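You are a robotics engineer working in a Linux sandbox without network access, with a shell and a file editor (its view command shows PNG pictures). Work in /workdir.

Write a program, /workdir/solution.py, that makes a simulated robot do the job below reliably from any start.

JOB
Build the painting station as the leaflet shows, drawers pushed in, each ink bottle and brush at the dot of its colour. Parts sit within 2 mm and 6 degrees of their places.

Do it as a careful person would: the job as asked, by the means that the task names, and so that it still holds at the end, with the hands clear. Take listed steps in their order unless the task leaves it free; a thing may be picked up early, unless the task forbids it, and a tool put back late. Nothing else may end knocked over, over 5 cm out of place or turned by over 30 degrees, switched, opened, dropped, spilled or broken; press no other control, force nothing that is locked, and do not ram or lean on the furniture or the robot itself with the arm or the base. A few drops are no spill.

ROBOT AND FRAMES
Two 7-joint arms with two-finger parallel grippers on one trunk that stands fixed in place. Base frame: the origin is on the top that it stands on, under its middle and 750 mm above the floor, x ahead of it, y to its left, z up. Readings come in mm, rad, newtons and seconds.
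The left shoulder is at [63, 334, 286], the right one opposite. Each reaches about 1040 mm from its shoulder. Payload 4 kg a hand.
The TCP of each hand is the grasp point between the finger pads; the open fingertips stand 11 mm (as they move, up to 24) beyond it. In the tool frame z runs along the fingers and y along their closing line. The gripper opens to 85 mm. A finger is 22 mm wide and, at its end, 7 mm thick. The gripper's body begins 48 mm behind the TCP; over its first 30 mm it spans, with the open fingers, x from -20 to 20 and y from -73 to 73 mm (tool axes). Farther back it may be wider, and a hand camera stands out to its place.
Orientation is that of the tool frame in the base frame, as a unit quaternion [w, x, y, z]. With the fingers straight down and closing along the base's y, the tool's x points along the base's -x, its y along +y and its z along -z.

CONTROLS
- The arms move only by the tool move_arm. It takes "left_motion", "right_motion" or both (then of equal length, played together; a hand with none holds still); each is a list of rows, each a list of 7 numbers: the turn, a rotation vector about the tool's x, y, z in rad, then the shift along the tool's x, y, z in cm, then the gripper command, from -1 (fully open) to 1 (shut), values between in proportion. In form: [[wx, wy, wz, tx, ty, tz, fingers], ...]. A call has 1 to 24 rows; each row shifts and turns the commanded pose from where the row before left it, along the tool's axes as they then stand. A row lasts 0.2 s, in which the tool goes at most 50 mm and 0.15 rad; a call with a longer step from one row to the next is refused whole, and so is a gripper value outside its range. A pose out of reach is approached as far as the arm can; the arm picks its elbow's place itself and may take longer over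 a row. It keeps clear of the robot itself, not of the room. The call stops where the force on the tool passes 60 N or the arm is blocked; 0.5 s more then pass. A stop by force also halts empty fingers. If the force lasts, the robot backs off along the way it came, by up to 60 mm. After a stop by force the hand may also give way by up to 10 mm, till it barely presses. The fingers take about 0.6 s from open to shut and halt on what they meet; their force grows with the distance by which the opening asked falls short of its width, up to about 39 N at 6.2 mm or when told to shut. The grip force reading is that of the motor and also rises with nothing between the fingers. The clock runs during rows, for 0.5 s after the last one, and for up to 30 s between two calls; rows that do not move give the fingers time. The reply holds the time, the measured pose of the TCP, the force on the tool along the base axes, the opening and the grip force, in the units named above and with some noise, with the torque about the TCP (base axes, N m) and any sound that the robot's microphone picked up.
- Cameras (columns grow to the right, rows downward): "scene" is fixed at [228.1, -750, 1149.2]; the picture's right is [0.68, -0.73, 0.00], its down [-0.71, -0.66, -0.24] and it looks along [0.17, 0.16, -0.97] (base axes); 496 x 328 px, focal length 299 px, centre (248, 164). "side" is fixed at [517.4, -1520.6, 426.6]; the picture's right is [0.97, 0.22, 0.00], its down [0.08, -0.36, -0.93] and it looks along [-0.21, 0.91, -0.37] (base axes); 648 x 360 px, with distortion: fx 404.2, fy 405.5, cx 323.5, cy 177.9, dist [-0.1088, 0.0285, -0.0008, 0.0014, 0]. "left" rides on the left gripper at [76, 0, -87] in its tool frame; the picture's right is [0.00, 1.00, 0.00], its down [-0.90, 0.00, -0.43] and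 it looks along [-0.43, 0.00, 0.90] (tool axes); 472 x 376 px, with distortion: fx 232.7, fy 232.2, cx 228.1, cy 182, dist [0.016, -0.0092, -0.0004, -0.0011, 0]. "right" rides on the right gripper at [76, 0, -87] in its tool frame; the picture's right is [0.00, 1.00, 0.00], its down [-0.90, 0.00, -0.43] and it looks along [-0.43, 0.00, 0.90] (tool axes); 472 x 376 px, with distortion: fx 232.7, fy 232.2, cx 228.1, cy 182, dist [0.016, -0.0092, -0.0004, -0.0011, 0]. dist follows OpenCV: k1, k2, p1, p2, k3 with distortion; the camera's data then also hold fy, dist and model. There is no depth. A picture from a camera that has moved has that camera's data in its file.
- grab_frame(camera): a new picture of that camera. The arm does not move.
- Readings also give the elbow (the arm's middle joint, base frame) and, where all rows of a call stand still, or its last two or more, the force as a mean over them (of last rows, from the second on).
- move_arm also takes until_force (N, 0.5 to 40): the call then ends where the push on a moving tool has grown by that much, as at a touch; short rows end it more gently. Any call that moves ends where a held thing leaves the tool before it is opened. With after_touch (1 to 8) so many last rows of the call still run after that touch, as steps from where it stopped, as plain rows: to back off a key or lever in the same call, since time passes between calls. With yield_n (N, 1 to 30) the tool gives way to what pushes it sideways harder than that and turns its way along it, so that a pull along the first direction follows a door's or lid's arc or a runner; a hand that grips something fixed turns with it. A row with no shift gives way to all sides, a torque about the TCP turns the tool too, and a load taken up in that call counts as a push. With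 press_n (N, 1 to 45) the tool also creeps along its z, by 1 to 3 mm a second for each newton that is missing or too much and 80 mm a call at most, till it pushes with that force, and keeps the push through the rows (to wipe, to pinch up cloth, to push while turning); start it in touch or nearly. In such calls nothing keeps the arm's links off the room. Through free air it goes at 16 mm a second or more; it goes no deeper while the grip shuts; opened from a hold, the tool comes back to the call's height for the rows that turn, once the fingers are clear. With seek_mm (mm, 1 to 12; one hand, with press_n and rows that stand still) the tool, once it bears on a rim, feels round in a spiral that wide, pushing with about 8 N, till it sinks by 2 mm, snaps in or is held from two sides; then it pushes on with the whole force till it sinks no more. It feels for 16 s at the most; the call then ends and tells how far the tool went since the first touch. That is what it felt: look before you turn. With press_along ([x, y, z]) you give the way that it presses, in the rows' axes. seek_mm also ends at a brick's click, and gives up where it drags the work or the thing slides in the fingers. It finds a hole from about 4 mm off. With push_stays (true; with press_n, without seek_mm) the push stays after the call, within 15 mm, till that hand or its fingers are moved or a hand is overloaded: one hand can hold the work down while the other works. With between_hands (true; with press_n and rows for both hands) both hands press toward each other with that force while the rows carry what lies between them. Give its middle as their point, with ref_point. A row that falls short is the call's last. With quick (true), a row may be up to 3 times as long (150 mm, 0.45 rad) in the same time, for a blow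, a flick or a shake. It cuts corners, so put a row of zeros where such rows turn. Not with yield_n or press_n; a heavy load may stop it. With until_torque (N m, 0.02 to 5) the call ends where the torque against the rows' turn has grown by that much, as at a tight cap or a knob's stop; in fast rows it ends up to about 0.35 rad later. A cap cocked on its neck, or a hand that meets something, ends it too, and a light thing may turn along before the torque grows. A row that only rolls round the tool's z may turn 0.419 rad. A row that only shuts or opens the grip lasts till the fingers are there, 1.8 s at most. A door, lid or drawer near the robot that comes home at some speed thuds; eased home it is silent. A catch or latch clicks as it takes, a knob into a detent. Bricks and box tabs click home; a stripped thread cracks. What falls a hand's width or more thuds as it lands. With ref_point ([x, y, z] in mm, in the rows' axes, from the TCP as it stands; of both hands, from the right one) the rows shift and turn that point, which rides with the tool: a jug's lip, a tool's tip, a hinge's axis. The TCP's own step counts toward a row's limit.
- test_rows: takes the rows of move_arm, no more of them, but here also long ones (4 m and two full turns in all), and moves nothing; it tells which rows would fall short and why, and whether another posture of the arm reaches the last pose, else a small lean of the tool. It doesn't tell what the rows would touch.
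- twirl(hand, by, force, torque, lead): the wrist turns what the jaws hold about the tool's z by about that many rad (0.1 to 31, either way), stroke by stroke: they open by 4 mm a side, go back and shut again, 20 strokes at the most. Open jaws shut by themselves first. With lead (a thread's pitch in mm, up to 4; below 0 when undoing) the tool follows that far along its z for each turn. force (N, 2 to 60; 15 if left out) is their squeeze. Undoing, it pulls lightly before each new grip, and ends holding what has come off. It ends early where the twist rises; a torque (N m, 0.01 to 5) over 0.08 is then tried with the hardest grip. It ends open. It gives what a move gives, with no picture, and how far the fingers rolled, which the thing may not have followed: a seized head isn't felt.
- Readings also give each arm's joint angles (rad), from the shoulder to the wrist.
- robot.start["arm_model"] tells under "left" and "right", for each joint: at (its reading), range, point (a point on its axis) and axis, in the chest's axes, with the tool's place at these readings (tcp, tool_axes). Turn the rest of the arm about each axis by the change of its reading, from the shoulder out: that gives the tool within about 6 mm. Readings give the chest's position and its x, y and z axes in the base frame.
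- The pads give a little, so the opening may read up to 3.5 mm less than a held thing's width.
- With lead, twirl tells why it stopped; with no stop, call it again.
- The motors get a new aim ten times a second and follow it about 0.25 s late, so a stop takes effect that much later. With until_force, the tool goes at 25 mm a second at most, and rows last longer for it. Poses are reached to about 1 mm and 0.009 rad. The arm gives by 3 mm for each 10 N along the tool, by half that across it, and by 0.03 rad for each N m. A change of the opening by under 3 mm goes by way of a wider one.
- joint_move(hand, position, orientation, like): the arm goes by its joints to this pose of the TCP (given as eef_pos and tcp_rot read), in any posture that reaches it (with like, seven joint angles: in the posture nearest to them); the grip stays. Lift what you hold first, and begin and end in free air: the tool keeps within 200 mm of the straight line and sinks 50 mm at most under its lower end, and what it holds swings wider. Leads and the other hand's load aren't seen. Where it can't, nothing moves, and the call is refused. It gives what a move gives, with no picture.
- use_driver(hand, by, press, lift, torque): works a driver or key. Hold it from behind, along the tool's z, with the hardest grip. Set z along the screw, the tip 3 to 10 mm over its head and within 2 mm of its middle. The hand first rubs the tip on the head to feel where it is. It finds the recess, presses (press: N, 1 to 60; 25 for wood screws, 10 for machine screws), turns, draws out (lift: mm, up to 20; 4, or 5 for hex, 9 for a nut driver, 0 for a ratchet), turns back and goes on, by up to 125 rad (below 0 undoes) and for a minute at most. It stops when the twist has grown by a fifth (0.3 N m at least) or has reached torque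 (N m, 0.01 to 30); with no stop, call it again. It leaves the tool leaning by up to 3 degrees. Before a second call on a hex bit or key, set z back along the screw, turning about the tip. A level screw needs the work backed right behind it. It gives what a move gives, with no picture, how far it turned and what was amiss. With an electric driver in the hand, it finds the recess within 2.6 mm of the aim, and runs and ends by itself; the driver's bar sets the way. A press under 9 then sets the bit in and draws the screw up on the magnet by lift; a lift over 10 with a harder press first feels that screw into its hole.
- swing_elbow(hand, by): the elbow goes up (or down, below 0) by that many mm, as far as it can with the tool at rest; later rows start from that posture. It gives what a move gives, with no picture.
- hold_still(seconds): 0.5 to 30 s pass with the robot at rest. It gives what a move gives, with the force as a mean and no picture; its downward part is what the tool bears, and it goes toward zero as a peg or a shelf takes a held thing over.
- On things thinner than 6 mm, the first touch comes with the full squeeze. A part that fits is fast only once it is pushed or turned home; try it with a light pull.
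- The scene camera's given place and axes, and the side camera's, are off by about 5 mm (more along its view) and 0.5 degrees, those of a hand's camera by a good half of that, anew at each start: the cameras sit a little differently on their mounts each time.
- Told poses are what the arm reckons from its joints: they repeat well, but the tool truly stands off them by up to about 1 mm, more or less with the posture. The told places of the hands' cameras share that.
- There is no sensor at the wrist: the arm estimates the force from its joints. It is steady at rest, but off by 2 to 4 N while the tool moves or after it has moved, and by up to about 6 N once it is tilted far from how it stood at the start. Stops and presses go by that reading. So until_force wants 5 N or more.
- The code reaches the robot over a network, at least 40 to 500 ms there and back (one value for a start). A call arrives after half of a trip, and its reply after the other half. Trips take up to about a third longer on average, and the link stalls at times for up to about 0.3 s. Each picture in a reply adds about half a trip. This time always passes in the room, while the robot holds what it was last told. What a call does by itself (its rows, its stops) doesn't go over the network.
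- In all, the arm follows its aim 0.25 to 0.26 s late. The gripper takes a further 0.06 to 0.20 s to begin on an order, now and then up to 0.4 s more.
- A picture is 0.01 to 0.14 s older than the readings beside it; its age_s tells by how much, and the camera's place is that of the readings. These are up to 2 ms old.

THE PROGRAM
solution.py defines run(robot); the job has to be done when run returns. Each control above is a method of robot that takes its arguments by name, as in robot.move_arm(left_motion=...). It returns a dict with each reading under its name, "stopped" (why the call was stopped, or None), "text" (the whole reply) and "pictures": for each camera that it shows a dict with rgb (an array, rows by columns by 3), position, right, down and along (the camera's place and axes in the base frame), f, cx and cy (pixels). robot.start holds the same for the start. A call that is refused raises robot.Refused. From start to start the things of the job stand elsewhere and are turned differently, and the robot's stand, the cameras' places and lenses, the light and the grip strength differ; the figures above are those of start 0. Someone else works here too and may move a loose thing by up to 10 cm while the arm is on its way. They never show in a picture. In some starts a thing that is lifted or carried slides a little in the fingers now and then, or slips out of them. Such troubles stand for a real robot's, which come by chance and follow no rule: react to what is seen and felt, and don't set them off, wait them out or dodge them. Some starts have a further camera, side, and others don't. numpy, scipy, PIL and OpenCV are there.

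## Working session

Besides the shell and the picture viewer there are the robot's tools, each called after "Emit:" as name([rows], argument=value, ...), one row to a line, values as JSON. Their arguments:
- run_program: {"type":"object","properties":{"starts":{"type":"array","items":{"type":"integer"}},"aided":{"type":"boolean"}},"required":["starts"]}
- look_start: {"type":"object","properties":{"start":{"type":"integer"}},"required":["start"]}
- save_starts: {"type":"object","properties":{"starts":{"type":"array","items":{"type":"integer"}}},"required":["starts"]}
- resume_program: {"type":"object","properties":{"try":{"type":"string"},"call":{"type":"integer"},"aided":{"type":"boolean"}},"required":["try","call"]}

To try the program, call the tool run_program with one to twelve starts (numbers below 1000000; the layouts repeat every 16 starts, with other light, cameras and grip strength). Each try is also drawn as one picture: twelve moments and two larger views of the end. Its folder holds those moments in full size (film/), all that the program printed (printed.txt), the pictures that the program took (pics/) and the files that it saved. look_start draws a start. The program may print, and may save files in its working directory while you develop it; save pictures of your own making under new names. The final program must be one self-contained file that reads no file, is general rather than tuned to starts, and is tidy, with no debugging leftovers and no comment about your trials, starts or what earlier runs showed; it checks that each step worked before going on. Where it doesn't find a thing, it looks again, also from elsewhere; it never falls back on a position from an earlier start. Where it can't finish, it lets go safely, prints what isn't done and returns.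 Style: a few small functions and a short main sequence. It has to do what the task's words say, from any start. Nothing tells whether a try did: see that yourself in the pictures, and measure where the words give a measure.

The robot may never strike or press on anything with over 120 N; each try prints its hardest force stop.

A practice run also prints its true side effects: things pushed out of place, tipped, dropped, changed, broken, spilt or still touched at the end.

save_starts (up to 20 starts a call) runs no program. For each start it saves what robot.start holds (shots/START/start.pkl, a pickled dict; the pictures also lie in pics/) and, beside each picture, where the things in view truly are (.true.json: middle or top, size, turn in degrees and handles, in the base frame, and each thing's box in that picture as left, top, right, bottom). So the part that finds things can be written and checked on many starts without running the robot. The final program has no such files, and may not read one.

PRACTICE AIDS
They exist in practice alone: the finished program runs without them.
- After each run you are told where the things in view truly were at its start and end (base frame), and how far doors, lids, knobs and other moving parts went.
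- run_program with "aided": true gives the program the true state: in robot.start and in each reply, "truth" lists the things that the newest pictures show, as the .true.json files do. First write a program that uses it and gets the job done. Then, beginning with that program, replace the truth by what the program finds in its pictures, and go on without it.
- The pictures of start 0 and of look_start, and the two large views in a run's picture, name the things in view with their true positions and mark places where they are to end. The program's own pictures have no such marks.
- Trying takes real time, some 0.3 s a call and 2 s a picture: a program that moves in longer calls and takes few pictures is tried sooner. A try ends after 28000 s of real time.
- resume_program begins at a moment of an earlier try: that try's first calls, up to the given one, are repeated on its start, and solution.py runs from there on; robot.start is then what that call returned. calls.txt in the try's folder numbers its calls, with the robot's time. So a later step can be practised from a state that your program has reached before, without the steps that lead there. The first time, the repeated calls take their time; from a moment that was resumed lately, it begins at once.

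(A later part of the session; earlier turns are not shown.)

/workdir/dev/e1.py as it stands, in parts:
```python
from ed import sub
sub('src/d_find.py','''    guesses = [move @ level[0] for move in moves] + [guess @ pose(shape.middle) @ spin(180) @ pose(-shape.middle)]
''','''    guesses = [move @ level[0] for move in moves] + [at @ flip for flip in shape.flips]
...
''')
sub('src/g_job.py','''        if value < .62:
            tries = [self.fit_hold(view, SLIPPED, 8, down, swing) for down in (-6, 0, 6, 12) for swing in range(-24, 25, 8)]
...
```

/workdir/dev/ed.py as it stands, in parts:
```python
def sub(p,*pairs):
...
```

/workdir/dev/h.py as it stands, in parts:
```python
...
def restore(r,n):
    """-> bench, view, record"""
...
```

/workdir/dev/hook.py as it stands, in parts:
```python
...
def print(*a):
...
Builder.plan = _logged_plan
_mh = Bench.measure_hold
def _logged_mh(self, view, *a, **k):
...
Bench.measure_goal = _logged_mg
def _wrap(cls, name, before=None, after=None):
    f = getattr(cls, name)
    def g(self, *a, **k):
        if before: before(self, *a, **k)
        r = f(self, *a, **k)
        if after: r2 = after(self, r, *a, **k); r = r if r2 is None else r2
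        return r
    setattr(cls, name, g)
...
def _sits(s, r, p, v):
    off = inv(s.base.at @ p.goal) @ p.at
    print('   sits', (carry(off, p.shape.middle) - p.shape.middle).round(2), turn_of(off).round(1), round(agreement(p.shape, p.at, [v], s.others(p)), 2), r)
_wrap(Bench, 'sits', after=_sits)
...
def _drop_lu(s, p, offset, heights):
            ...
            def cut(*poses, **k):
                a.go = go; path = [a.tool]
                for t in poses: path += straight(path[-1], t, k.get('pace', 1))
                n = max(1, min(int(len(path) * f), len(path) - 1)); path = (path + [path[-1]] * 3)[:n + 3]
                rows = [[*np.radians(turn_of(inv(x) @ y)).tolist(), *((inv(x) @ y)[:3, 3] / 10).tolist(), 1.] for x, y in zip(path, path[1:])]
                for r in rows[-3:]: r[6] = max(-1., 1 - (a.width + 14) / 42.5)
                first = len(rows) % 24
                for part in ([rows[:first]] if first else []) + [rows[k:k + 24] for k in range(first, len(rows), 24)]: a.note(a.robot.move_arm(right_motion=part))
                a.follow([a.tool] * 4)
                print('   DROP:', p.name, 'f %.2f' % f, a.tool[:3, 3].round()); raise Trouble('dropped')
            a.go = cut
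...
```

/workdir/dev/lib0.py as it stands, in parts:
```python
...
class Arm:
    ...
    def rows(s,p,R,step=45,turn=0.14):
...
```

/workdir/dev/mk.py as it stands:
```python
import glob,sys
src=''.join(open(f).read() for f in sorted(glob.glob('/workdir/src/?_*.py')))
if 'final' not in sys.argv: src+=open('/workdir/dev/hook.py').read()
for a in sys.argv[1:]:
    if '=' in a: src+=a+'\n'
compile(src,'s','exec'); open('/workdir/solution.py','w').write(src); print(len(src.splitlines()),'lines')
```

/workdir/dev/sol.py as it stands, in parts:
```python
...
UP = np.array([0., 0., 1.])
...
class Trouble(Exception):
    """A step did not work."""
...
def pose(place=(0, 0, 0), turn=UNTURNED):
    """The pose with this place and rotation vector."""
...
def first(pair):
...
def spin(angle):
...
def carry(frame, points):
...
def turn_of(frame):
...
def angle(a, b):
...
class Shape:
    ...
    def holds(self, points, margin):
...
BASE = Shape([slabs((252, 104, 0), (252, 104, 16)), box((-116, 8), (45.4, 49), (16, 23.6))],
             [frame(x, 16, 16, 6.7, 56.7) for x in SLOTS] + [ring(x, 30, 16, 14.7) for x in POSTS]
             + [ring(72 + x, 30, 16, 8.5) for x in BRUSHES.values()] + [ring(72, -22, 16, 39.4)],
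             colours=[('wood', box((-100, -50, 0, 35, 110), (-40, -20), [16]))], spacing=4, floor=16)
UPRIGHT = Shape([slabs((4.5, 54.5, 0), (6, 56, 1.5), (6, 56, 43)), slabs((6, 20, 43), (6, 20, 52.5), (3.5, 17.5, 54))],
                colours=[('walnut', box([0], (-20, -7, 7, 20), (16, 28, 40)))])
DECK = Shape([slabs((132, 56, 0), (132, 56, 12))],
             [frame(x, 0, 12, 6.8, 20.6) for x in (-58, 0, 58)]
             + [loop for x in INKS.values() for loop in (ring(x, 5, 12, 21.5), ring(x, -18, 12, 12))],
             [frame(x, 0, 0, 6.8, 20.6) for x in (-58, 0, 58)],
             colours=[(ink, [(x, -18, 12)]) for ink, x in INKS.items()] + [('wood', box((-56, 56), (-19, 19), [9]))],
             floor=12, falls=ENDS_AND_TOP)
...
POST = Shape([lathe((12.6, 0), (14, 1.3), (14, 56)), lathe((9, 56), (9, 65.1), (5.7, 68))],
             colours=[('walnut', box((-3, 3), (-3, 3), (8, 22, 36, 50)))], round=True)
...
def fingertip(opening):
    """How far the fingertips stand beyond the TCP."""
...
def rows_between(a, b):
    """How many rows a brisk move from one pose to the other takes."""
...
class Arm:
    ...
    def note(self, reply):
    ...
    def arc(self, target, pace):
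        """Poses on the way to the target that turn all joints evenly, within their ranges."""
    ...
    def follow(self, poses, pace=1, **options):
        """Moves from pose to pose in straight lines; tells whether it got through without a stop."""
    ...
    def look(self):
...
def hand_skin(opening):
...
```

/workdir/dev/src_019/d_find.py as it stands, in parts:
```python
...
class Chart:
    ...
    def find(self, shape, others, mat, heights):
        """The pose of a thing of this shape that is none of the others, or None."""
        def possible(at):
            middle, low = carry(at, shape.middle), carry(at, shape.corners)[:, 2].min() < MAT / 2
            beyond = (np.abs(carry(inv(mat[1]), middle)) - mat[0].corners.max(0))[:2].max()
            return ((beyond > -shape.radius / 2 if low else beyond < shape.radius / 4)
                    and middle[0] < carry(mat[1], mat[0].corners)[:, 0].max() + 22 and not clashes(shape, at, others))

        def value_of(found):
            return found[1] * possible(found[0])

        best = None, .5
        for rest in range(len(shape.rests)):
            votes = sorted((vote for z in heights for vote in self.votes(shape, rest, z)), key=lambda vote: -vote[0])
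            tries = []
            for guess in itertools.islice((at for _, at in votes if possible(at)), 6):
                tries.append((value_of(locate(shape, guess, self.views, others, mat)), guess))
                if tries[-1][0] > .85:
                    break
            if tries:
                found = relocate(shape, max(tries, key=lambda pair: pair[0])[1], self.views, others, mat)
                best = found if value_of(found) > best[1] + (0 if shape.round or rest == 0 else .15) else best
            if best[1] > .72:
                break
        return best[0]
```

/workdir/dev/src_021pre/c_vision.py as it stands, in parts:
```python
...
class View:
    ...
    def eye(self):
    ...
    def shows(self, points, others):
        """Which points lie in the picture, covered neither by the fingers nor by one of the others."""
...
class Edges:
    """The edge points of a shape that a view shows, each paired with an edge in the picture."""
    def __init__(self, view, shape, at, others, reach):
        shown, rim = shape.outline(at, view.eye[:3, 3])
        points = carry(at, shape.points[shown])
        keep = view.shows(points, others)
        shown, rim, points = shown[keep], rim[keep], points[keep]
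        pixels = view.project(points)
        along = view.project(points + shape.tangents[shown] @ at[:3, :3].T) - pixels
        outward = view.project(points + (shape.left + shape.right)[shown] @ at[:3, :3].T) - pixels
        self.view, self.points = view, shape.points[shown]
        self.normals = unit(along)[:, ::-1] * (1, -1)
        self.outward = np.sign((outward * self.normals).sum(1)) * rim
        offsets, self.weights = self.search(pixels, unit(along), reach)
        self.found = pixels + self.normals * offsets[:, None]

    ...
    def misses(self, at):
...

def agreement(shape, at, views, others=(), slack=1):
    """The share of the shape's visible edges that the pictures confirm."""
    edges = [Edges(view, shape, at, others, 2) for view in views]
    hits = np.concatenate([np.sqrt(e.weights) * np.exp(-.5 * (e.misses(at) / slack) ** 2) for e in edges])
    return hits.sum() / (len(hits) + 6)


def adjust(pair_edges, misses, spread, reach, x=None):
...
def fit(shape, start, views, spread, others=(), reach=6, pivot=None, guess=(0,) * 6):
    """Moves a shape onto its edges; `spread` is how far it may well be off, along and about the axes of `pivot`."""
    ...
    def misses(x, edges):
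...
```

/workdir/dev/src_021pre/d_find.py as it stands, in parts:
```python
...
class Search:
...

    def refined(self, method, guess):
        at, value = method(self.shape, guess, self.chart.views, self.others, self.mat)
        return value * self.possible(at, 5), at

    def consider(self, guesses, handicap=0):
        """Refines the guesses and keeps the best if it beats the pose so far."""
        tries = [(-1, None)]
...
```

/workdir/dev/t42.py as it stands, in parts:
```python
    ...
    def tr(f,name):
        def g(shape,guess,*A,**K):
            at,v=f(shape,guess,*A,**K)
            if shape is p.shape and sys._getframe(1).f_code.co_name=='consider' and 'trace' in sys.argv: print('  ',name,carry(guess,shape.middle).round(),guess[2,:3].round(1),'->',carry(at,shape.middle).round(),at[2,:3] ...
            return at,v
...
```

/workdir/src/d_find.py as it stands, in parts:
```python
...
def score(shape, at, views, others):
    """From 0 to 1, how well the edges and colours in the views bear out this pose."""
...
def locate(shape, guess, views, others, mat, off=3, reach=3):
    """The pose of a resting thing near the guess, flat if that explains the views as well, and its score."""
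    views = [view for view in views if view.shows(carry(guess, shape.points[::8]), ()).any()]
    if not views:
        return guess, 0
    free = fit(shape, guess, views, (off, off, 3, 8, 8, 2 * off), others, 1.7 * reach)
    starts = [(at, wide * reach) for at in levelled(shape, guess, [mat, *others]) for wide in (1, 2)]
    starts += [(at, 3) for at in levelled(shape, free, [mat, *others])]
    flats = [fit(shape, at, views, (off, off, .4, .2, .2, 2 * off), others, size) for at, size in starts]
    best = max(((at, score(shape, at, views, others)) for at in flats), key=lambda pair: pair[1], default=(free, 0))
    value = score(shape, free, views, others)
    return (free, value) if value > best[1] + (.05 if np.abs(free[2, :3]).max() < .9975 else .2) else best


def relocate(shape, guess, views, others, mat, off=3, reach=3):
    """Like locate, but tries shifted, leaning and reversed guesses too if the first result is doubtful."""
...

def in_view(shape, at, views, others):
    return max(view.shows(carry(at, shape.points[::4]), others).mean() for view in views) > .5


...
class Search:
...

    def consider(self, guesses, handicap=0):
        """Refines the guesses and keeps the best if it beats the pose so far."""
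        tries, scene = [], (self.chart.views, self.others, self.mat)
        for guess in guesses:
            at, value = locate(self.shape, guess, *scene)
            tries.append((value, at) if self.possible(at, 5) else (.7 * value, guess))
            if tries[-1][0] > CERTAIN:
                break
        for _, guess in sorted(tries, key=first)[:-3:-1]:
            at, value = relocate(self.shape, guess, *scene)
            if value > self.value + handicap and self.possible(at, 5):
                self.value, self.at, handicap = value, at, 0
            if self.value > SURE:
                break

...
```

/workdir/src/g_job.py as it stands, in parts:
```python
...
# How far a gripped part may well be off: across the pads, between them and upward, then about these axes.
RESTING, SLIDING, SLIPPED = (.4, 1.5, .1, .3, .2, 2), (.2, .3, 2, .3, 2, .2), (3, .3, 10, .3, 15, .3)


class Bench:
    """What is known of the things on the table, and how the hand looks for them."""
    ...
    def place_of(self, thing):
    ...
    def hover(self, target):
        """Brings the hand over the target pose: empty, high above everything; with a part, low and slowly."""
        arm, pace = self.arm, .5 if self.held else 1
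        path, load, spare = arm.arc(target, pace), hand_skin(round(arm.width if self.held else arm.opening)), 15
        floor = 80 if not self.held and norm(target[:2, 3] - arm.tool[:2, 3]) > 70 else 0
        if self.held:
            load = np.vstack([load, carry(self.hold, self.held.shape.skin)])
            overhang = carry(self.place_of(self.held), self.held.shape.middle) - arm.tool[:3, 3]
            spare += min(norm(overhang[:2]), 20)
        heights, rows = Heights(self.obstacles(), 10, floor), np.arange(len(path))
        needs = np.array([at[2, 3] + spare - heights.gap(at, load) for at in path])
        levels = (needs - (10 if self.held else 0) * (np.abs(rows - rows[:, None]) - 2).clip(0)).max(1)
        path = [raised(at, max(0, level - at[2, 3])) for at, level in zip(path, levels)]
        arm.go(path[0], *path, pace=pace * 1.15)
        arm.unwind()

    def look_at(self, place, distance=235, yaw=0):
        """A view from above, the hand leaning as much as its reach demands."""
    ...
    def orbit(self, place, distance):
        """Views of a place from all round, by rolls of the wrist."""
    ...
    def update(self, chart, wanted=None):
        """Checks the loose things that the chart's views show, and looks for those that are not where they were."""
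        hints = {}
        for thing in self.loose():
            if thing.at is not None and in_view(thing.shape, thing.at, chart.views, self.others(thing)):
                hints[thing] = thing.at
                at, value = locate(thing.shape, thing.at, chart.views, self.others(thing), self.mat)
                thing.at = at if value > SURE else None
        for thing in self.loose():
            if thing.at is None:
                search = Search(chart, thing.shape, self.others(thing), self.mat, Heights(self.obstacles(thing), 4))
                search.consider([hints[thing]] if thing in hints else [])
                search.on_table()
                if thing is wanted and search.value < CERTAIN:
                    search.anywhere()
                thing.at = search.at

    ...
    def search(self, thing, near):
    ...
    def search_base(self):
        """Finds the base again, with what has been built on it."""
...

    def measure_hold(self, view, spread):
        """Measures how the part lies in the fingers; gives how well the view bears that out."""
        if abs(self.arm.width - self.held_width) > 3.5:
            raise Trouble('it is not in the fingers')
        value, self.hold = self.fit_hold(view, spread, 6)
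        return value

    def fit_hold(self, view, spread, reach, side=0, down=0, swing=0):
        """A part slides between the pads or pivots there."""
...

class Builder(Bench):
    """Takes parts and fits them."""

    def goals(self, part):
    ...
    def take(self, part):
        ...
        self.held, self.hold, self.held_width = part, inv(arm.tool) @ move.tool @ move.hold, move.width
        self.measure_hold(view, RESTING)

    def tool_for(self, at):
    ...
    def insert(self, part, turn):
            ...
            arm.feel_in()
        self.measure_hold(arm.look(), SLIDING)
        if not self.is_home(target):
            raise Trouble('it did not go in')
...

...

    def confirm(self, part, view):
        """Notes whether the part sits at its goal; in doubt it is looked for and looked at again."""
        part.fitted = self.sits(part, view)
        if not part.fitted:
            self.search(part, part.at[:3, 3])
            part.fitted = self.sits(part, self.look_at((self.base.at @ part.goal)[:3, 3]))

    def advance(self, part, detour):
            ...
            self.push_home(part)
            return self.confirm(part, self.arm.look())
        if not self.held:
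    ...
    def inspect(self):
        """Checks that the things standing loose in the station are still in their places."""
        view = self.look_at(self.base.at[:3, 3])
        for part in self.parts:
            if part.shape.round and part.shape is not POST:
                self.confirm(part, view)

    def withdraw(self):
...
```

```bash
cd /workdir && cat > /tmp/e4.py <<'EOF'
from ed import sub
sub('src/c_vision.py', '''        self.view, self.points = view, shape.points[shown]
''', '''        self.view, self.points, self.lengths = view, shape.points[shown], norm(along, axis=1)
''')
sub('src/c_vision.py', '''

def agreement(shape, at, views, others=(), slack=1):
    """The share of the shape's visible edges that the pictures confirm."""
    edges = [Edges(view, shape, at, others, 2) for view in views]
    hits = np.concatenate([np.sqrt(e.weights) * np.exp(-.5 * (e.misses(at) / slack) ** 2) for e in edges])
''', '''
    def hits(self, at):
        return np.sqrt(self.weights) * np.exp(-.5 * self.misses(at) ** 2)


def agreement(shape, at, views, others=()):
    """The share of the shape's visible edges that the pictures confirm."""
    hits = np.concatenate([Edges(view, shape, at, others, 2).hits(at) for view in views])
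''')
s=open('src/g_job.py').read()
a=s.index('    def measure_hold('); b=s.index('class Builder(')
s=s[:a]+'''    def fit_hold(self, view, spread, reach=6, side=0, down=0, swing=0):
        """How the part lies in the fingers; it slides between the pads or pivots there."""
        if abs(self.arm.width - self.held_width) > 3.5:
            raise Trouble('it is not in the fingers')
        tool = view.tool
        across = spin(np.degrees(np.arctan2(-tool[0, 1], tool[1, 1])))
        pivot = pose(carry(tool, UP * (fingertip(self.held_width) - 8))) @ across
        return inv(tool) @ fit(self.held.shape, tool @ self.hold, [view], spread, self.others(self.held), reach, pivot,
                               (side, 0, -down, 0, swing, 0))

    def track_hold(self, view):
        """Measures the hold of a part that hangs free, however far it has slid; gives the view's support for it."""
        shape, others = self.held.shape, self.others(self.held)
        length = Edges(view, shape, view.tool @ self.hold, others, 2).lengths.sum() + 5

        def merit(hold):
            edges, change = Edges(view, shape, view.tool @ hold, others, 2), hold @ inv(self.hold)
            change = pose(-UP * 12) @ change @ pose(UP * 12)
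            return (edges.lengths @ (edges.hits(view.tool @ hold) - .5) / length
                    - min(.1, rows_between(np.eye(4), change) / 2) - norm(turn_of(change)) / 500)

        best = self.fit_hold(view, SLIDING)
        for grid in SLIDES:
            best = max([best, *(self.fit_hold(view, SLIPPED, 8, *guess) for guess in itertools.product(*grid))], key=merit)
            support = agreement(shape, view.tool @ best, [view], others)
            if support > .6:
                break
        self.hold = best
        return support

    def measure_base(self, views):
        """Measures the base anew, if these views show enough of it."""
        others = self.others(self.base)
        if sum(len(Edges(view, BASE, self.base.at, others, 2).points) for view in views) > 50:
            fits = [fit(BASE, self.base.at, views, (off, off, .3, .15, .15, off / 2), others, 2.5 * off) for off in (2, 5, 8)]
            values = [agreement(BASE, at, views, others) + bonus for at, bonus in zip(fits, (0, -.15, -.15))]
            if max(values) < .45:
                self.search_base()
                raise Trouble('the base was not where it had been')
            self.base.at = fits[np.argmax(values)]

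    def measure_goal(self, part, *views):
        """The part's goal, measured against the base or, for a bottle, the deck."""
        self.measure_base(views)
        if 'bottle' not in part.name:
            return self.base.at @ part.goal
        deck = next(thing for thing in self.parts if thing.shape is DECK)
        at = fit(DECK, self.place_of(deck), views, (1, 1, .3, .15, .15, .7), self.others(deck), 4)
        return at @ inv(deck.goal) @ part.goal

    def sits(self, part, views):
        """Whether the views show the part at its goal; several views also tell if it leans there."""
        shape, goal, others = part.shape, self.measure_goal(part, *views), self.others(part)
        part.at = fit(shape, goal, views, (1, 1, .3, .7, .7, 1), others, 3)
        rival = relocate(shape, goal, views, others, self.mat)[0] if len(views) > 1 else part.at
        off = carry(inv(goal) @ part.at, shape.middle) - shape.middle
        enough = max(.4, agreement(shape, rival, views, others) - .15)
        return norm(off) < 2.5 and agreement(shape, part.at, views, others) > enough


'''+s[b:]
open('src/g_job.py','w').write(s)
sub('src/g_job.py', '''(3, .3, 10, .3, 15, .3)
''', '''(3, .3, 10, .3, 15, .3)
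# The slides in the fingers that are looked for, first the small ones: sideways, down and swinging.
SLIDES = ([0], range(-6, 19, 6), range(-24, 25, 8)), ((-8, 0, 8), range(-6, 43, 8), range(-96, 97, 12))
''')
sub('src/g_job.py', '''        self.measure_hold(view, RESTING)
''', '''        self.hold = self.fit_hold(view, RESTING)
''')
sub('src/g_job.py', '''        self.measure_hold(arm.look(), SLIDING)
''', '''        self.hold = self.fit_hold(arm.look(), SLIDING)
''')
sub('src/g_job.py', '''    def confirm(self, part, view):
        """Notes whether the part sits at its goal; in doubt it is looked for and looked at again."""
        part.fitted = self.sits(part, view)
        if not part.fitted:
            self.search(part, part.at[:3, 3])
            part.fitted = self.sits(part, self.look_at((self.base.at @ part.goal)[:3, 3]))
''', '''    def confirm(self, part, views):
        """Notes whether the part sits at its goal; in doubt it is looked at from all round, and then looked for."""
        self.arm.opening = 85
        part.fitted = self.sits(part, views) or self.sits(part, self.orbit(part.at[:3, 3], 180))
        if not part.fitted:
            self.search(part, part.at[:3, 3])
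''')
sub('src/g_job.py', "return self.confirm(part, self.arm.look())", "return self.confirm(part, [self.arm.look()])")
sub('src/g_job.py', "            self.confirm(part, self.arm.look())", "            self.confirm(part, [self.arm.look()])")
sub('src/g_job.py', '''        """Checks that the things standing loose in the station are still in their places."""
        view = self.look_at(self.base.at[:3, 3])
        for part in self.parts:
            if part.shape.round and part.shape is not POST:
                self.confirm(part, view)
''', '''        """Checks the finished station; the uprights and posts are vouched for by what they carry."""
        views = self.orbit(self.base.at[:3, 3], 220)
        for part in self.parts:
            if part.shape not in (UPRIGHT, POST):
                self.confirm(part, views)
''')
sub('src/g_job.py', '''        path, load, spare = arm.arc(target, pace), hand_skin(round(arm.width if self.held else arm.opening)), 15
''', '''        path, load, spare = arm.arc(target, pace), hand_skin(round(arm.width if self.held else arm.opening)), 15
''')
sub('src/g_job.py', "spare += min(norm(overhang[:2]), 20)", "spare += 15 + min(norm(overhang[:2]), 20)")
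sub('src/d_find.py', '''    value = score(shape, free, views, others)
''', '''    points = carry(free, shape.corners)
    sunk = points[:, 2].min() < -2 or mat[0].holds(carry(inv(mat[1]), points), -2).any()
    value = score(shape, free, views, others) - .15 * sunk
''')
sub('src/d_find.py', '''def in_view(shape, at, views, others):
    return max(view.shows(carry(at, shape.points[::4]), others).mean() for view in views) > .5
''', '''def shares_seen(shape, at, views, others):
    """How much of the shape each view shows, the most first."""
    return sorted((view.shows(carry(at, shape.points[::4]), others).mean() for view in views), reverse=True)
''')
sub('src/g_job.py', "in_view(thing.shape, thing.at, chart.views, self.others(thing)):", "shares_seen(thing.shape, thing.at, chart.views, self.others(thing))[0] > .5:")
sub('src/d_find.py', '''        tries, scene = [], (self.chart.views, self.others, self.mat)
        for guess in guesses:
            at, value = locate(self.shape, guess, *scene)
''', '''        tries = []
        for guess in guesses:
            at, value = self.refined(locate, guess)
''')
sub('src/d_find.py', "at, value = relocate(self.shape, guess, *scene)", "at, value = self.refined(relocate, guess)")
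sub('src/d_find.py', '''    def consider(self''', '''    def refined(self, method, guess):
        """The pose that the method finds from the guess, and its score; one that is mostly hidden counts for less."""
        at, value = method(self.shape, guess, self.chart.views, self.others, self.mat)
        return at, value * min(1, .35 + np.mean(shares_seen(self.shape, at, self.chart.views, self.others)[:2]))

    def consider(self''')
# hook
s=open('dev/hook.py').read()
a=s.index('_mh = Bench.measure_hold'); b=s.index('def _wrap(')
s=s[:a]+'''_fh = Bench.fit_hold
def _logged_fh(self, view, spread, *a, **k):
    h = self.hold; r = _fh(self, view, spread, *a, **k)
    if spread is not SLIPPED:
        d = r @ inv(h); d[:3, 3] = r[:3, 3] - h[:3, 3]
        print('   hold', d[:3, 3].round(2), turn_of(d).round(1), 'agree %.2f' % agreement(self.held.shape, view.tool @ r, [view], self.others(self.held)))
    return r
Bench.fit_hold = _logged_fh
_mg = Bench.measure_goal
def _logged_mg(self, part, *views):
    g0 = self.base.at @ part.goal; g = _mg(self, part, *views); d = inv(g0) @ g
    print('   goal', d[:3, 3].round(2), turn_of(d).round(1), 'agree %.2f' % agreement(BASE, self.base.at, views, self.others(self.base))); return g
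Bench.measure_goal = _logged_mg
'''+s[b:]
s=s.replace("round(agreement(p.shape, p.at, [v], s.others(p)), 2), r)", "round(agreement(p.shape, p.at, v, s.others(p)), 2), r, p.name if len(v) > 1 else '')")
s=s.replace('''                a.follow([a.tool] * 4)
''','''                a.note(a.robot.move_arm(right_motion=[[0] * 6 + rows[-1][6:]] * 3)); a.follow([a.tool] * 4)
''')
open('dev/hook.py','w').write(s)
sub('dev/t42.py', "=='consider'", "=='refined'")
EOF
PYTHONPATH=dev python /tmp/e4.py && cd dev && python t42.py 021_start66:77:7 020_start48:48:2 020_start56:14:0 020_start51:21:1 020_start53:138:14 020_start55:52:4 020_start49:35:3 020_start54:21:1 && cat > t43.py <<'EOF'
# t43.py run:n ... : track_hold against the truth
from h import *
for a in sys.argv[1:]:
    r,n=a.split(':'); b,v,d=restore(r,int(n)); p=b.held; t0=time.time(); s=b.track_hold(v); at=v.tool@b.hold; c=carry(at,p.shape.middle)
    t=min([t for t in d['truth'] if all(w in t['name'] for w in p.name.split())],key=lambda t:norm(c-t['centre']),default=None)
    print(a,p.name,'%.2f'%s,t and (c-t['centre']).round(1),round(angle(at[:3,2],UP)),t and t['tilt'],'%.1fs'%(time.time()-t0))
EOF
python t43.py 021_start78:159 021_start69:93 021_start70:66 021_start70:34 021_start78:14 021_start70:105 021_start65:139 021_start78:67
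```

```text
021_start66:77:7 post [ 344. -459.   15.] [-0.94  0.34  0.  ] score 0.65 ('err 1.4', 90) 26s
020_start48:48:2 upright [ 187. -601.   27.] [-0.84 -0.54  0.02] score 0.91 ('err 1.3', 89) 32s
020_start56:14:0 upright [ 194. -956.   22.] [-0.91 -0.   -0.41] score 0.93 ('err 1.5', 113) 10s
020_start51:21:1 upright [ 193. -687.   12.] [-1.  0. -0.] score 0.90 ('err 0.9', 90) 9s
020_start53:138:14 red brush [ 263. -485.   28.] [-1.    0.06 -0.  ] score 0.79 ('err 1.0', 90) 32s
020_start55:52:4 drawer [ 110. -573.   35.] [-0.19  0.63 -0.75] score 0.83 ('err 1.2', 138) 24s
020_start49:35:3 deck [ 259. -652.   73.] [ 0. -0.  1.] score 0.89 ('err 1.1', 0) 68s
020_start54:21:1 upright [ 191. -890.   27.] [-1.   -0.04 -0.06] score 0.90 ('err 1.4', 90) 33s
021_start78:159 teal bottle 0.81 [ 1.  -0.5  1. ] 0 1 0.6s
021_start69:93 water pot 0.88 [ 0.6 -0.4 -0.6] 12 12 0.5s
021_start70:66 post 0.79 [-0.6 -0.3 -0.5] 1 1 0.6s
021_start70:34 upright 0.84 [0.  0.1 0.7] 0 0 0.5s
021_start78:14 upright 0.83 [ 0.1 -0.5  0.2] 0 0 0.5s
021_start70:105 yellow bottle 0.77 [ 0.  -0.1  0.1] 3 3 0.6s
021_start65:139 blue brush 0.66 None 58 None 7.1s
021_start78:67 post 0.69 [1.2 0.4 0.6] 0 0 0.5s
```

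```bash
cd /workdir && cp -r src dev/src_022 && python dev/mk.py DROP=0.2
```

```text
1593 lines
```

Emit:
run_program(starts=[71,72,73,74,75,76,77,79], aided=true)

```text
start 71: the program ran to its end; ended at 2128 s after 735 calls; force stops 0; side effects: station ink purple on the floor; picture: runs/022_start71/film.png
truly, at the start (base frame, mm): station base middle [199.0, -627.0, 21.0], turned -94.0 degrees; station upright middle [195.0, -880.0, 40.0], turned 90.0 degrees; station upright middle [195.0, -835.0, 40.0], turned 90.0 degrees; station upright middle [195.0, -790.0, 40.0], turned 90.0 degrees; bottle deck middle [392.0, -641.0, 15.0], turned 89.0 degrees; little drawer middle [359.0, -948.0, 24.0], turned 161.0 degrees; little drawer middle [329.0, -785.0, 24.0], turned -29.0 degrees; rail post middle [270.0, -410.0, 43.0], turned 90.0 degrees; rail post middle [270.0, -350.0, 43.0], turned 90.0 degrees; brush rail middle [469.0, -441.0, 14.0], turned 109.0 degrees; water pot middle [363.0, -488.0, 29.0], turned 12.0 degrees; yellow ink bottle middle [479.0, -710.0, 45.0], turned 130.0 degrees; orange ink bottle middle [482.0, -278.0, 45.0], turned -34.0 degrees; purple ink bottle middle [496.0, -845.0, 36.0], turned -138.0 degrees; teal ink bottle middle [400.0, -808.0, 45.0], turned 49.0 degrees; red mop brush middle [185.0, -321.0, 94.0], turned 90.0 degrees
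truly, at the end (base frame, mm): station base middle [199.0, -627.0, 21.0], turned -94.0 degrees; station upright middle [223.0, -517.0, 40.0], turned 86.0 degrees; station upright middle [219.0, -575.0, 40.0], turned -94.0 degrees; station upright middle [215.0, -632.0, 40.0], turned 86.0 degrees; bottle deck middle [219.0, -575.0, 62.0], turned -94.0 degrees; little drawer middle [210.0, -603.0, 40.0], turned -94.0 degrees; little drawer middle [214.0, -545.0, 40.0], turned -94.0 degrees; rail post middle [221.0, -743.0, 47.0], turned -39.0 degrees; rail post middle [227.0, -659.0, 47.0], turned -29.0 degrees; brush rail middle [224.0, -702.0, 74.0], turned -94.0 degrees; water pot middle [172.0, -698.0, 39.0], turned -80.0 degrees; yellow ink bottle middle [227.0, -535.0, 96.0], turned 69.0 degrees; orange ink bottle middle [226.0, -559.0, 96.0], turned -4.0 degrees; purple ink bottle middle [454.0, -825.0, -740.0], turned -98.0 degrees; teal ink bottle middle [221.0, -616.0, 96.0], turned -70.0 degrees; red mop brush middle [225.0, -685.0, 99.0], turned 96.0 degrees

start 72: the program ran to its end; ended at 1171 s after 484 calls; force stops 0; side effects: none; picture: runs/022_start72/film.png
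truly, at the start (base frame, mm): station base middle [255.0, -654.0, 21.0], turned -61.0 degrees; station upright middle [195.0, -930.0, 40.0], turned 90.0 degrees; station upright middle [195.0, -885.0, 40.0], turned 90.0 degrees; station upright middle [195.0, -840.0, 40.0], turned 90.0 degrees; bottle deck middle [430.0, -660.0, 15.0], turned 90.0 degrees; little drawer middle [335.0, -957.0, 24.0], turned -27.0 degrees; little drawer middle [321.0, -846.0, 24.0], turned -143.0 degrees; rail post middle [270.0, -460.0, 43.0], turned 90.0 degrees; rail post middle [270.0, -400.0, 43.0], turned 90.0 degrees; brush rail middle [452.0, -461.0, 14.0], turned -13.0 degrees; water pot middle [434.0, -369.0, 29.0], turned 63.0 degrees; yellow ink bottle middle [496.0, -741.0, 36.0], turned 64.0 degrees; orange ink bottle middle [342.0, -265.0, 36.0], turned 21.0 degrees; purple ink bottle middle [450.0, -909.0, 45.0], turned -62.0 degrees; teal ink bottle middle [498.0, -854.0, 36.0], turned 121.0 degrees; red mop brush middle [185.0, -371.0, 94.0], turned 90.0 degrees
truly, at the end (base frame, mm): station base middle [256.0, -654.0, 21.0], turned -61.0 degrees; station upright middle [216.0, -548.0, 40.0], turned 119.0 degrees; station upright middle [244.0, -599.0, 40.0], turned 119.0 degrees; station upright middle [272.0, -650.0, 40.0], turned 119.0 degrees; bottle deck middle [244.0, -598.0, 62.0], turned -61.0 degrees; little drawer middle [223.0, -577.0, 40.0], turned -61.0 degrees; little drawer middle [251.0, -628.0, 40.0], turned -61.0 degrees; rail post middle [337.0, -740.0, 47.0], turned -21.0 degrees; rail post middle [296.0, -666.0, 47.0], turned 36.0 degrees; brush rail middle [317.0, -703.0, 74.0], turned -61.0 degrees; water pot middle [271.0, -728.0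, 39.0], turned -124.0 degrees; yellow ink bottle middle [229.0, -560.0, 96.0], turned 108.0 degrees; orange ink bottle middle [241.0, -581.0, 96.0], turned 13.0 degrees; purple ink bottle middle [257.0, -610.0, 96.0], turned 156.0 degrees; teal ink bottle middle [268.0, -632.0, 96.0], turned 103.0 degrees; red mop brush middle [308.0, -690.0, 99.0], turned -36.0 degrees

start 73: the program ran to its end; ended at 1034 s after 474 calls; force stops 0; side effects: none; picture: runs/022_start73/film.png
truly, at the start (base frame, mm): station base middle [299.0, -539.0, 21.0], turned -89.0 degrees; station upright middle [197.0, -860.0, 40.0], turned 90.0 degrees; station upright middle [197.0, -815.0, 40.0], turned 90.0 degrees; station upright middle [197.0, -770.0, 40.0], turned 90.0 degrees; bottle deck middle [432.0, -590.0, 15.0], turned 90.0 degrees; little drawer middle [322.0, -952.0, 22.0], turned 142.0 degrees; little drawer middle [299.0, -813.0, 24.0], turned 119.0 degrees; rail post middle [272.0, -390.0, 43.0], turned 90.0 degrees; rail post middle [272.0, -330.0, 43.0], turned 90.0 degrees; brush rail middle [425.0, -362.0, 14.0], turned -76.0 degrees; water pot middle [438.0, -207.0, 25.0], turned -6.0 degrees; yellow ink bottle middle [470.0, -717.0, 45.0], turned 78.0 degrees; orange ink bottle middle [337.0, -318.0, 45.0], turned 9.0 degrees; purple ink bottle middle [391.0, -939.0, 45.0], turned -14.0 degrees; teal ink bottle middle [443.0, -786.0, 45.0], turned 129.0 degrees; red mop brush middle [187.0, -301.0, 94.0], turned 90.0 degrees
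truly, at the end (base frame, mm): station base middle [299.0, -539.0, 21.0], turned -89.0 degrees; station upright middle [315.0, -485.0, 40.0], turned -89.0 degrees; station upright middle [316.0, -543.0, 40.0], turned -89.0 degrees; station upright middle [314.0, -427.0, 40.0], turned -89.0 degrees; bottle deck middle [315.0, -485.0, 62.0], turned -89.0 degrees; little drawer middle [308.0, -514.0, 40.0], turned -90.0 degrees; little drawer middle [308.0, -456.0, 40.0], turned -89.0 degrees; rail post middle [330.0, -653.0, 47.0], turned 66.0 degrees; rail post middle [329.0, -569.0, 47.0], turned 7.0 degrees; brush rail middle [330.0, -611.0, 74.0], turned -89.0 degrees; water pot middle [277.0, -611.0, 39.0], turned 84.0 degrees; yellow ink bottle middle [321.0, -444.0, 96.0], turned -68.0 degrees; orange ink bottle middle [321.0, -468.0, 96.0], turned -145.0 degrees; purple ink bottle middle [321.0, -502.0, 96.0], turned -5.0 degrees; teal ink bottle middle [321.0, -526.0, 96.0], turned 26.0 degrees; red mop brush middle [329.0, -595.0, 99.0], turned 84.0 degrees

start 74: the program ran to its end; ended at 2302 s after 803 calls; force stops 0; side effects: none; picture: runs/022_start74/film.png
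truly, at the start (base frame, mm): station base middle [314.0, -607.0, 21.0], turned -92.0 degrees; station upright middle [246.0, -918.0, 40.0], turned 90.0 degrees; station upright middle [246.0, -873.0, 40.0], turned 90.0 degrees; station upright middle [246.0, -828.0, 40.0], turned 90.0 degrees; bottle deck middle [466.0, -664.0, 15.0], turned 152.0 degrees; little drawer middle [409.0, -917.0, 24.0], turned -158.0 degrees; little drawer middle [324.0, -835.0, 24.0], turned -171.0 degrees; rail post middle [322.0, -448.0, 43.0], turned 90.0 degrees; rail post middle [322.0, -388.0, 43.0], turned 90.0 degrees; brush rail middle [297.0, -264.0, 12.0], turned 38.0 degrees; water pot middle [433.0, -433.0, 29.0], turned 92.0 degrees; yellow ink bottle middle [433.0, -812.0, 45.0], turned -175.0 degrees; orange ink bottle middle [435.0, -362.0, 45.0], turned 62.0 degrees; purple ink bottle middle [427.0, -1100.0, 36.0], turned 18.0 degrees; teal ink bottle middle [489.0, -857.0, 45.0], turned 55.0 degrees; red mop brush middle [238.0, -359.0, 94.0], turned 90.0 degrees
truly, at the end (base frame, mm): station base middle [313.0, -609.0, 21.0], turned -91.0 degrees; station upright middle [330.0, -497.0, 40.0], turned -91.0 degrees; station upright middle [329.0, -613.0, 40.0], turned 89.0 degrees; station upright middle [330.0, -555.0, 40.0], turned -91.0 degrees; bottle deck middle [330.0, -555.0, 62.0], turned -91.0 degrees; little drawer middle [323.0, -526.0, 40.0], turned -91.0 degrees; little drawer middle [322.0, -584.0, 40.0], turned -91.0 degrees; rail post middle [341.0, -724.0, 47.0], turned 106.0 degrees; rail post middle [342.0, -640.0, 47.0], turned 137.0 degrees; brush rail middle [342.0, -681.0, 74.0], turned -91.0 degrees; water pot middle [289.0, -681.0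, 39.0], turned 106.0 degrees; yellow ink bottle middle [335.0, -514.0, 96.0], turned -136.0 degrees; orange ink bottle middle [335.0, -538.0, 96.0], turned -140.0 degrees; purple ink bottle middle [335.0, -572.0, 96.0], turned 165.0 degrees; teal ink bottle middle [335.0, -596.0, 96.0], turned -125.0 degrees; red mop brush middle [343.0, -666.0, 99.0], turned -94.0 degrees

start 75: the program ran to its end; ended at 2192 s after 775 calls; force stops 0; side effects: none; picture: runs/022_start75/film.png
truly, at the start (base frame, mm): station base middle [270.0, -597.0, 21.0], turned 89.0 degrees; station upright middle [187.0, -876.0, 40.0], turned 89.0 degrees; station upright middle [187.0, -831.0, 40.0], turned 89.0 degrees; station upright middle [188.0, -786.0, 40.0], turned 89.0 degrees; bottle deck middle [423.0, -694.0, 15.0], turned -105.0 degrees; little drawer middle [259.0, -978.0, 20.0], turned -111.0 degrees; little drawer middle [281.0, -870.0, 24.0], turned -6.0 degrees; rail post middle [267.0, -407.0, 43.0], turned 89.0 degrees; rail post middle [268.0, -347.0, 43.0], turned 89.0 degrees; brush rail middle [229.0, -240.0, 14.0], turned 20.0 degrees; water pot middle [371.0, -435.0, 29.0], turned -31.0 degrees; yellow ink bottle middle [340.0, -771.0, 45.0], turned -2.0 degrees; orange ink bottle middle [352.0, -307.0, 45.0], turned -62.0 degrees; purple ink bottle middle [386.0, -1011.0, 10.0], turned -3.0 degrees; teal ink bottle middle [419.0, -831.0, 45.0], turned 21.0 degrees; red mop brush middle [184.0, -317.0, 94.0], turned 89.0 degrees
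truly, at the end (base frame, mm): station base middle [270.0, -597.0, 21.0], turned 89.0 degrees; station upright middle [252.0, -709.0, 40.0], turned 89.0 degrees; station upright middle [253.0, -651.0, 40.0], turned 89.0 degrees; station upright middle [254.0, -593.0, 40.0], turned 89.0 degrees; bottle deck middle [253.0, -652.0, 62.0], turned 89.0 degrees; little drawer middle [261.0, -623.0, 40.0], turned 90.0 degrees; little drawer middle [259.0, -681.0, 40.0], turned 89.0 degrees; rail post middle [241.0, -483.0, 47.0], turned 89.0 degrees; rail post middle [241.0, -567.0, 47.0], turned -177.0 degrees; brush rail middle [241.0, -525.0, 74.0], turned 89.0 degrees; water pot middle [293.0, -526.0, 39.0], turned 51.0 degrees; yellow ink bottle middle [247.0, -693.0, 96.0], turned 153.0 degrees; orange ink bottle middle [248.0, -668.0, 96.0], turned -47.0 degrees; purple ink bottle middle [248.0, -634.0, 96.0], turned 104.0 degrees; teal ink bottle middle [248.0, -610.0, 96.0], turned -68.0 degrees; red mop brush middle [241.0, -541.0, 99.0], turned 76.0 degrees

start 76: the program ran to its end; ended at 3423 s after 1193 calls; force stops 0; side effects: none; picture: runs/022_start76/film.png
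truly, at the start (base frame, mm): station base middle [291.0, -522.0, 21.0], turned 123.0 degrees; station upright middle [249.0, -821.0, 40.0], turned 90.0 degrees; station upright middle [249.0, -776.0, 40.0], turned 90.0 degrees; station upright middle [249.0, -731.0, 40.0], turned 90.0 degrees; bottle deck middle [500.0, -574.0, 15.0], turned -91.0 degrees; little drawer middle [286.0, -889.0, 24.0], turned -89.0 degrees; little drawer middle [366.0, -736.0, 24.0], turned 90.0 degrees; rail post middle [323.0, -351.0, 43.0], turned 90.0 degrees; rail post middle [323.0, -291.0, 43.0], turned 90.0 degrees; brush rail middle [520.0, -321.0, 14.0], turned 120.0 degrees; water pot middle [484.0, -417.0, 29.0], turned 102.0 degrees; yellow ink bottle middle [510.0, -728.0, 45.0], turned -155.0 degrees; orange ink bottle middle [500.0, -221.0, 45.0], turned -19.0 degrees; purple ink bottle middle [379.0, -883.0, 45.0], turned -42.0 degrees; teal ink bottle middle [379.0, -797.0, 45.0], turned -134.0 degrees; red mop brush middle [238.0, -262.0, 94.0], turned 90.0 degrees
truly, at the end (base frame, mm): station base middle [291.0, -523.0, 21.0], turned 123.0 degrees; station upright middle [307.0, -577.0, 40.0], turned 123.0 degrees; station upright middle [275.0, -528.0, 40.0], turned -57.0 degrees; station upright middle [339.0, -625.0, 40.0], turned 123.0 degrees; bottle deck middle [307.0, -577.0, 62.0], turned 123.0 degrees; little drawer middle [297.0, -549.0, 40.0], turned 123.0 degrees; little drawer middle [329.0, -598.0, 40.0], turned 123.0 degrees; rail post middle [204.0, -444.0, 47.0], turned 25.0 degrees; rail post middle [250.0, -514.0, 47.0], turned -128.0 degrees; brush rail middle [227.0, -479.0, 74.0], turned 123.0 degrees; water pot middle [271.0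, -451.0, 39.0], turned 122.0 degrees; yellow ink bottle middle [326.0, -614.0, 96.0], turned 34.0 degrees; orange ink bottle middle [312.0, -595.0, 96.0], turned 95.0 degrees; purple ink bottle middle [294.0, -565.0, 96.0], turned -56.0 degrees; teal ink bottle middle [281.0, -546.0, 96.0], turned -136.0 degrees; red mop brush middle [235.0, -493.0, 99.0], turned 108.0 degrees

start 77: the program ran to its end; ended at 849 s after 424 calls; force stops 0; side effects: none; picture: runs/022_start77/film.png
truly, at the start (base frame, mm): station base middle [322.0, -546.0, 21.0], turned 90.0 degrees; station upright middle [244.0, -827.0, 40.0], turned 90.0 degrees; station upright middle [244.0, -782.0, 40.0], turned 90.0 degrees; station upright middle [243.0, -737.0, 40.0], turned 90.0 degrees; bottle deck middle [500.0, -562.0, 15.0], turned -88.0 degrees; little drawer middle [335.0, -814.0, 24.0], turned 88.0 degrees; little drawer middle [375.0, -743.0, 24.0], turned -88.0 degrees; rail post middle [317.0, -356.0, 43.0], turned 90.0 degrees; rail post middle [316.0, -296.0, 43.0], turned 90.0 degrees; brush rail middle [435.0, -342.0, 14.0], turned -158.0 degrees; water pot middle [292.0, -236.0, 29.0], turned 166.0 degrees; yellow ink bottle middle [411.0, -662.0, 45.0], turned -162.0 degrees; orange ink bottle middle [543.0, -235.0, 36.0], turned 36.0 degrees; purple ink bottle middle [508.0, -857.0, 45.0], turned -109.0 degrees; teal ink bottle middle [477.0, -732.0, 45.0], turned -78.0 degrees; red mop brush middle [231.0, -268.0, 94.0], turned 90.0 degrees
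truly, at the end (base frame, mm): station base middle [323.0, -546.0, 21.0], turned 90.0 degrees; station upright middle [307.0, -659.0, 40.0], turned 90.0 degrees; station upright middle [307.0, -601.0, 40.0], turned 90.0 degrees; station upright middle [306.0, -543.0, 40.0], turned -90.0 degrees; bottle deck middle [306.0, -601.0, 62.0], turned 90.0 degrees; little drawer middle [315.0, -629.0, 40.0], turned 90.0 degrees; little drawer middle [314.0, -572.0, 40.0], turned 90.0 degrees; rail post middle [292.0, -432.0, 47.0], turned 50.0 degrees; rail post middle [292.0, -517.0, 47.0], turned 153.0 degrees; brush rail middle [293.0, -475.0, 74.0], turned 90.0 degrees; water pot middle [344.0, -474.0, 39.0], turned -172.0 degrees; yellow ink bottle middle [302.0, -642.0, 96.0], turned -20.0 degrees; orange ink bottle middle [301.0, -618.0, 96.0], turned 75.0 degrees; purple ink bottle middle [301.0, -583.0, 96.0], turned -100.0 degrees; teal ink bottle middle [301.0, -560.0, 96.0], turned -39.0 degrees; red mop brush middle [293.0, -492.0, 99.0], turned 110.0 degrees

start 79: the program ran to its end; ended at 868 s after 407 calls; force stops 0; side effects: none; picture: runs/022_start79/film.png
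truly, at the start (base frame, mm): station base middle [325.0, -550.0, 21.0], turned 90.0 degrees; station upright middle [245.0, -830.0, 40.0], turned 90.0 degrees; station upright middle [245.0, -785.0, 40.0], turned 90.0 degrees; station upright middle [245.0, -740.0, 40.0], turned 90.0 degrees; bottle deck middle [505.0, -540.0, 15.0], turned 88.0 degrees; little drawer middle [387.0, -891.0, 24.0], turned -82.0 degrees; little drawer middle [418.0, -685.0, 24.0], turned -3.0 degrees; rail post middle [320.0, -360.0, 43.0], turned 90.0 degrees; rail post middle [320.0, -300.0, 43.0], turned 90.0 degrees; brush rail middle [445.0, -385.0, 14.0], turned 174.0 degrees; water pot middle [219.0, -500.0, 29.0], turned 123.0 degrees; yellow ink bottle middle [488.0, -657.0, 45.0], turned -20.0 degrees; orange ink bottle middle [534.0, -271.0, 45.0], turned 153.0 degrees; purple ink bottle middle [515.0, -879.0, 45.0], turned -111.0 degrees; teal ink bottle middle [452.0, -818.0, 45.0], turned 125.0 degrees; red mop brush middle [235.0, -271.0, 94.0], turned 90.0 degrees
truly, at the end (base frame, mm): station base middle [325.0, -550.0, 21.0], turned 90.0 degrees; station upright middle [309.0, -546.0, 40.0], turned -90.0 degrees; station upright middle [308.0, -604.0, 40.0], turned 90.0 degrees; station upright middle [309.0, -662.0, 40.0], turned 90.0 degrees; bottle deck middle [309.0, -604.0, 62.0], turned 90.0 degrees; little drawer middle [315.0, -576.0, 40.0], turned 90.0 degrees; little drawer middle [315.0, -633.0, 40.0], turned 90.0 degrees; rail post middle [295.0, -436.0, 47.0], turned 75.0 degrees; rail post middle [295.0, -520.0, 47.0], turned 170.0 degrees; brush rail middle [295.0, -478.0, 74.0], turned 90.0 degrees; water pot middle [348.0, -478.0, 39.0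], turned 164.0 degrees; yellow ink bottle middle [305.0, -645.0, 96.0], turned -44.0 degrees; orange ink bottle middle [304.0, -621.0, 96.0], turned -144.0 degrees; purple ink bottle middle [304.0, -587.0, 96.0], turned -94.0 degrees; teal ink bottle middle [303.0, -564.0, 96.0], turned 166.0 degrees; red mop brush middle [295.0, -494.0, 99.0], turned -63.0 degrees
```

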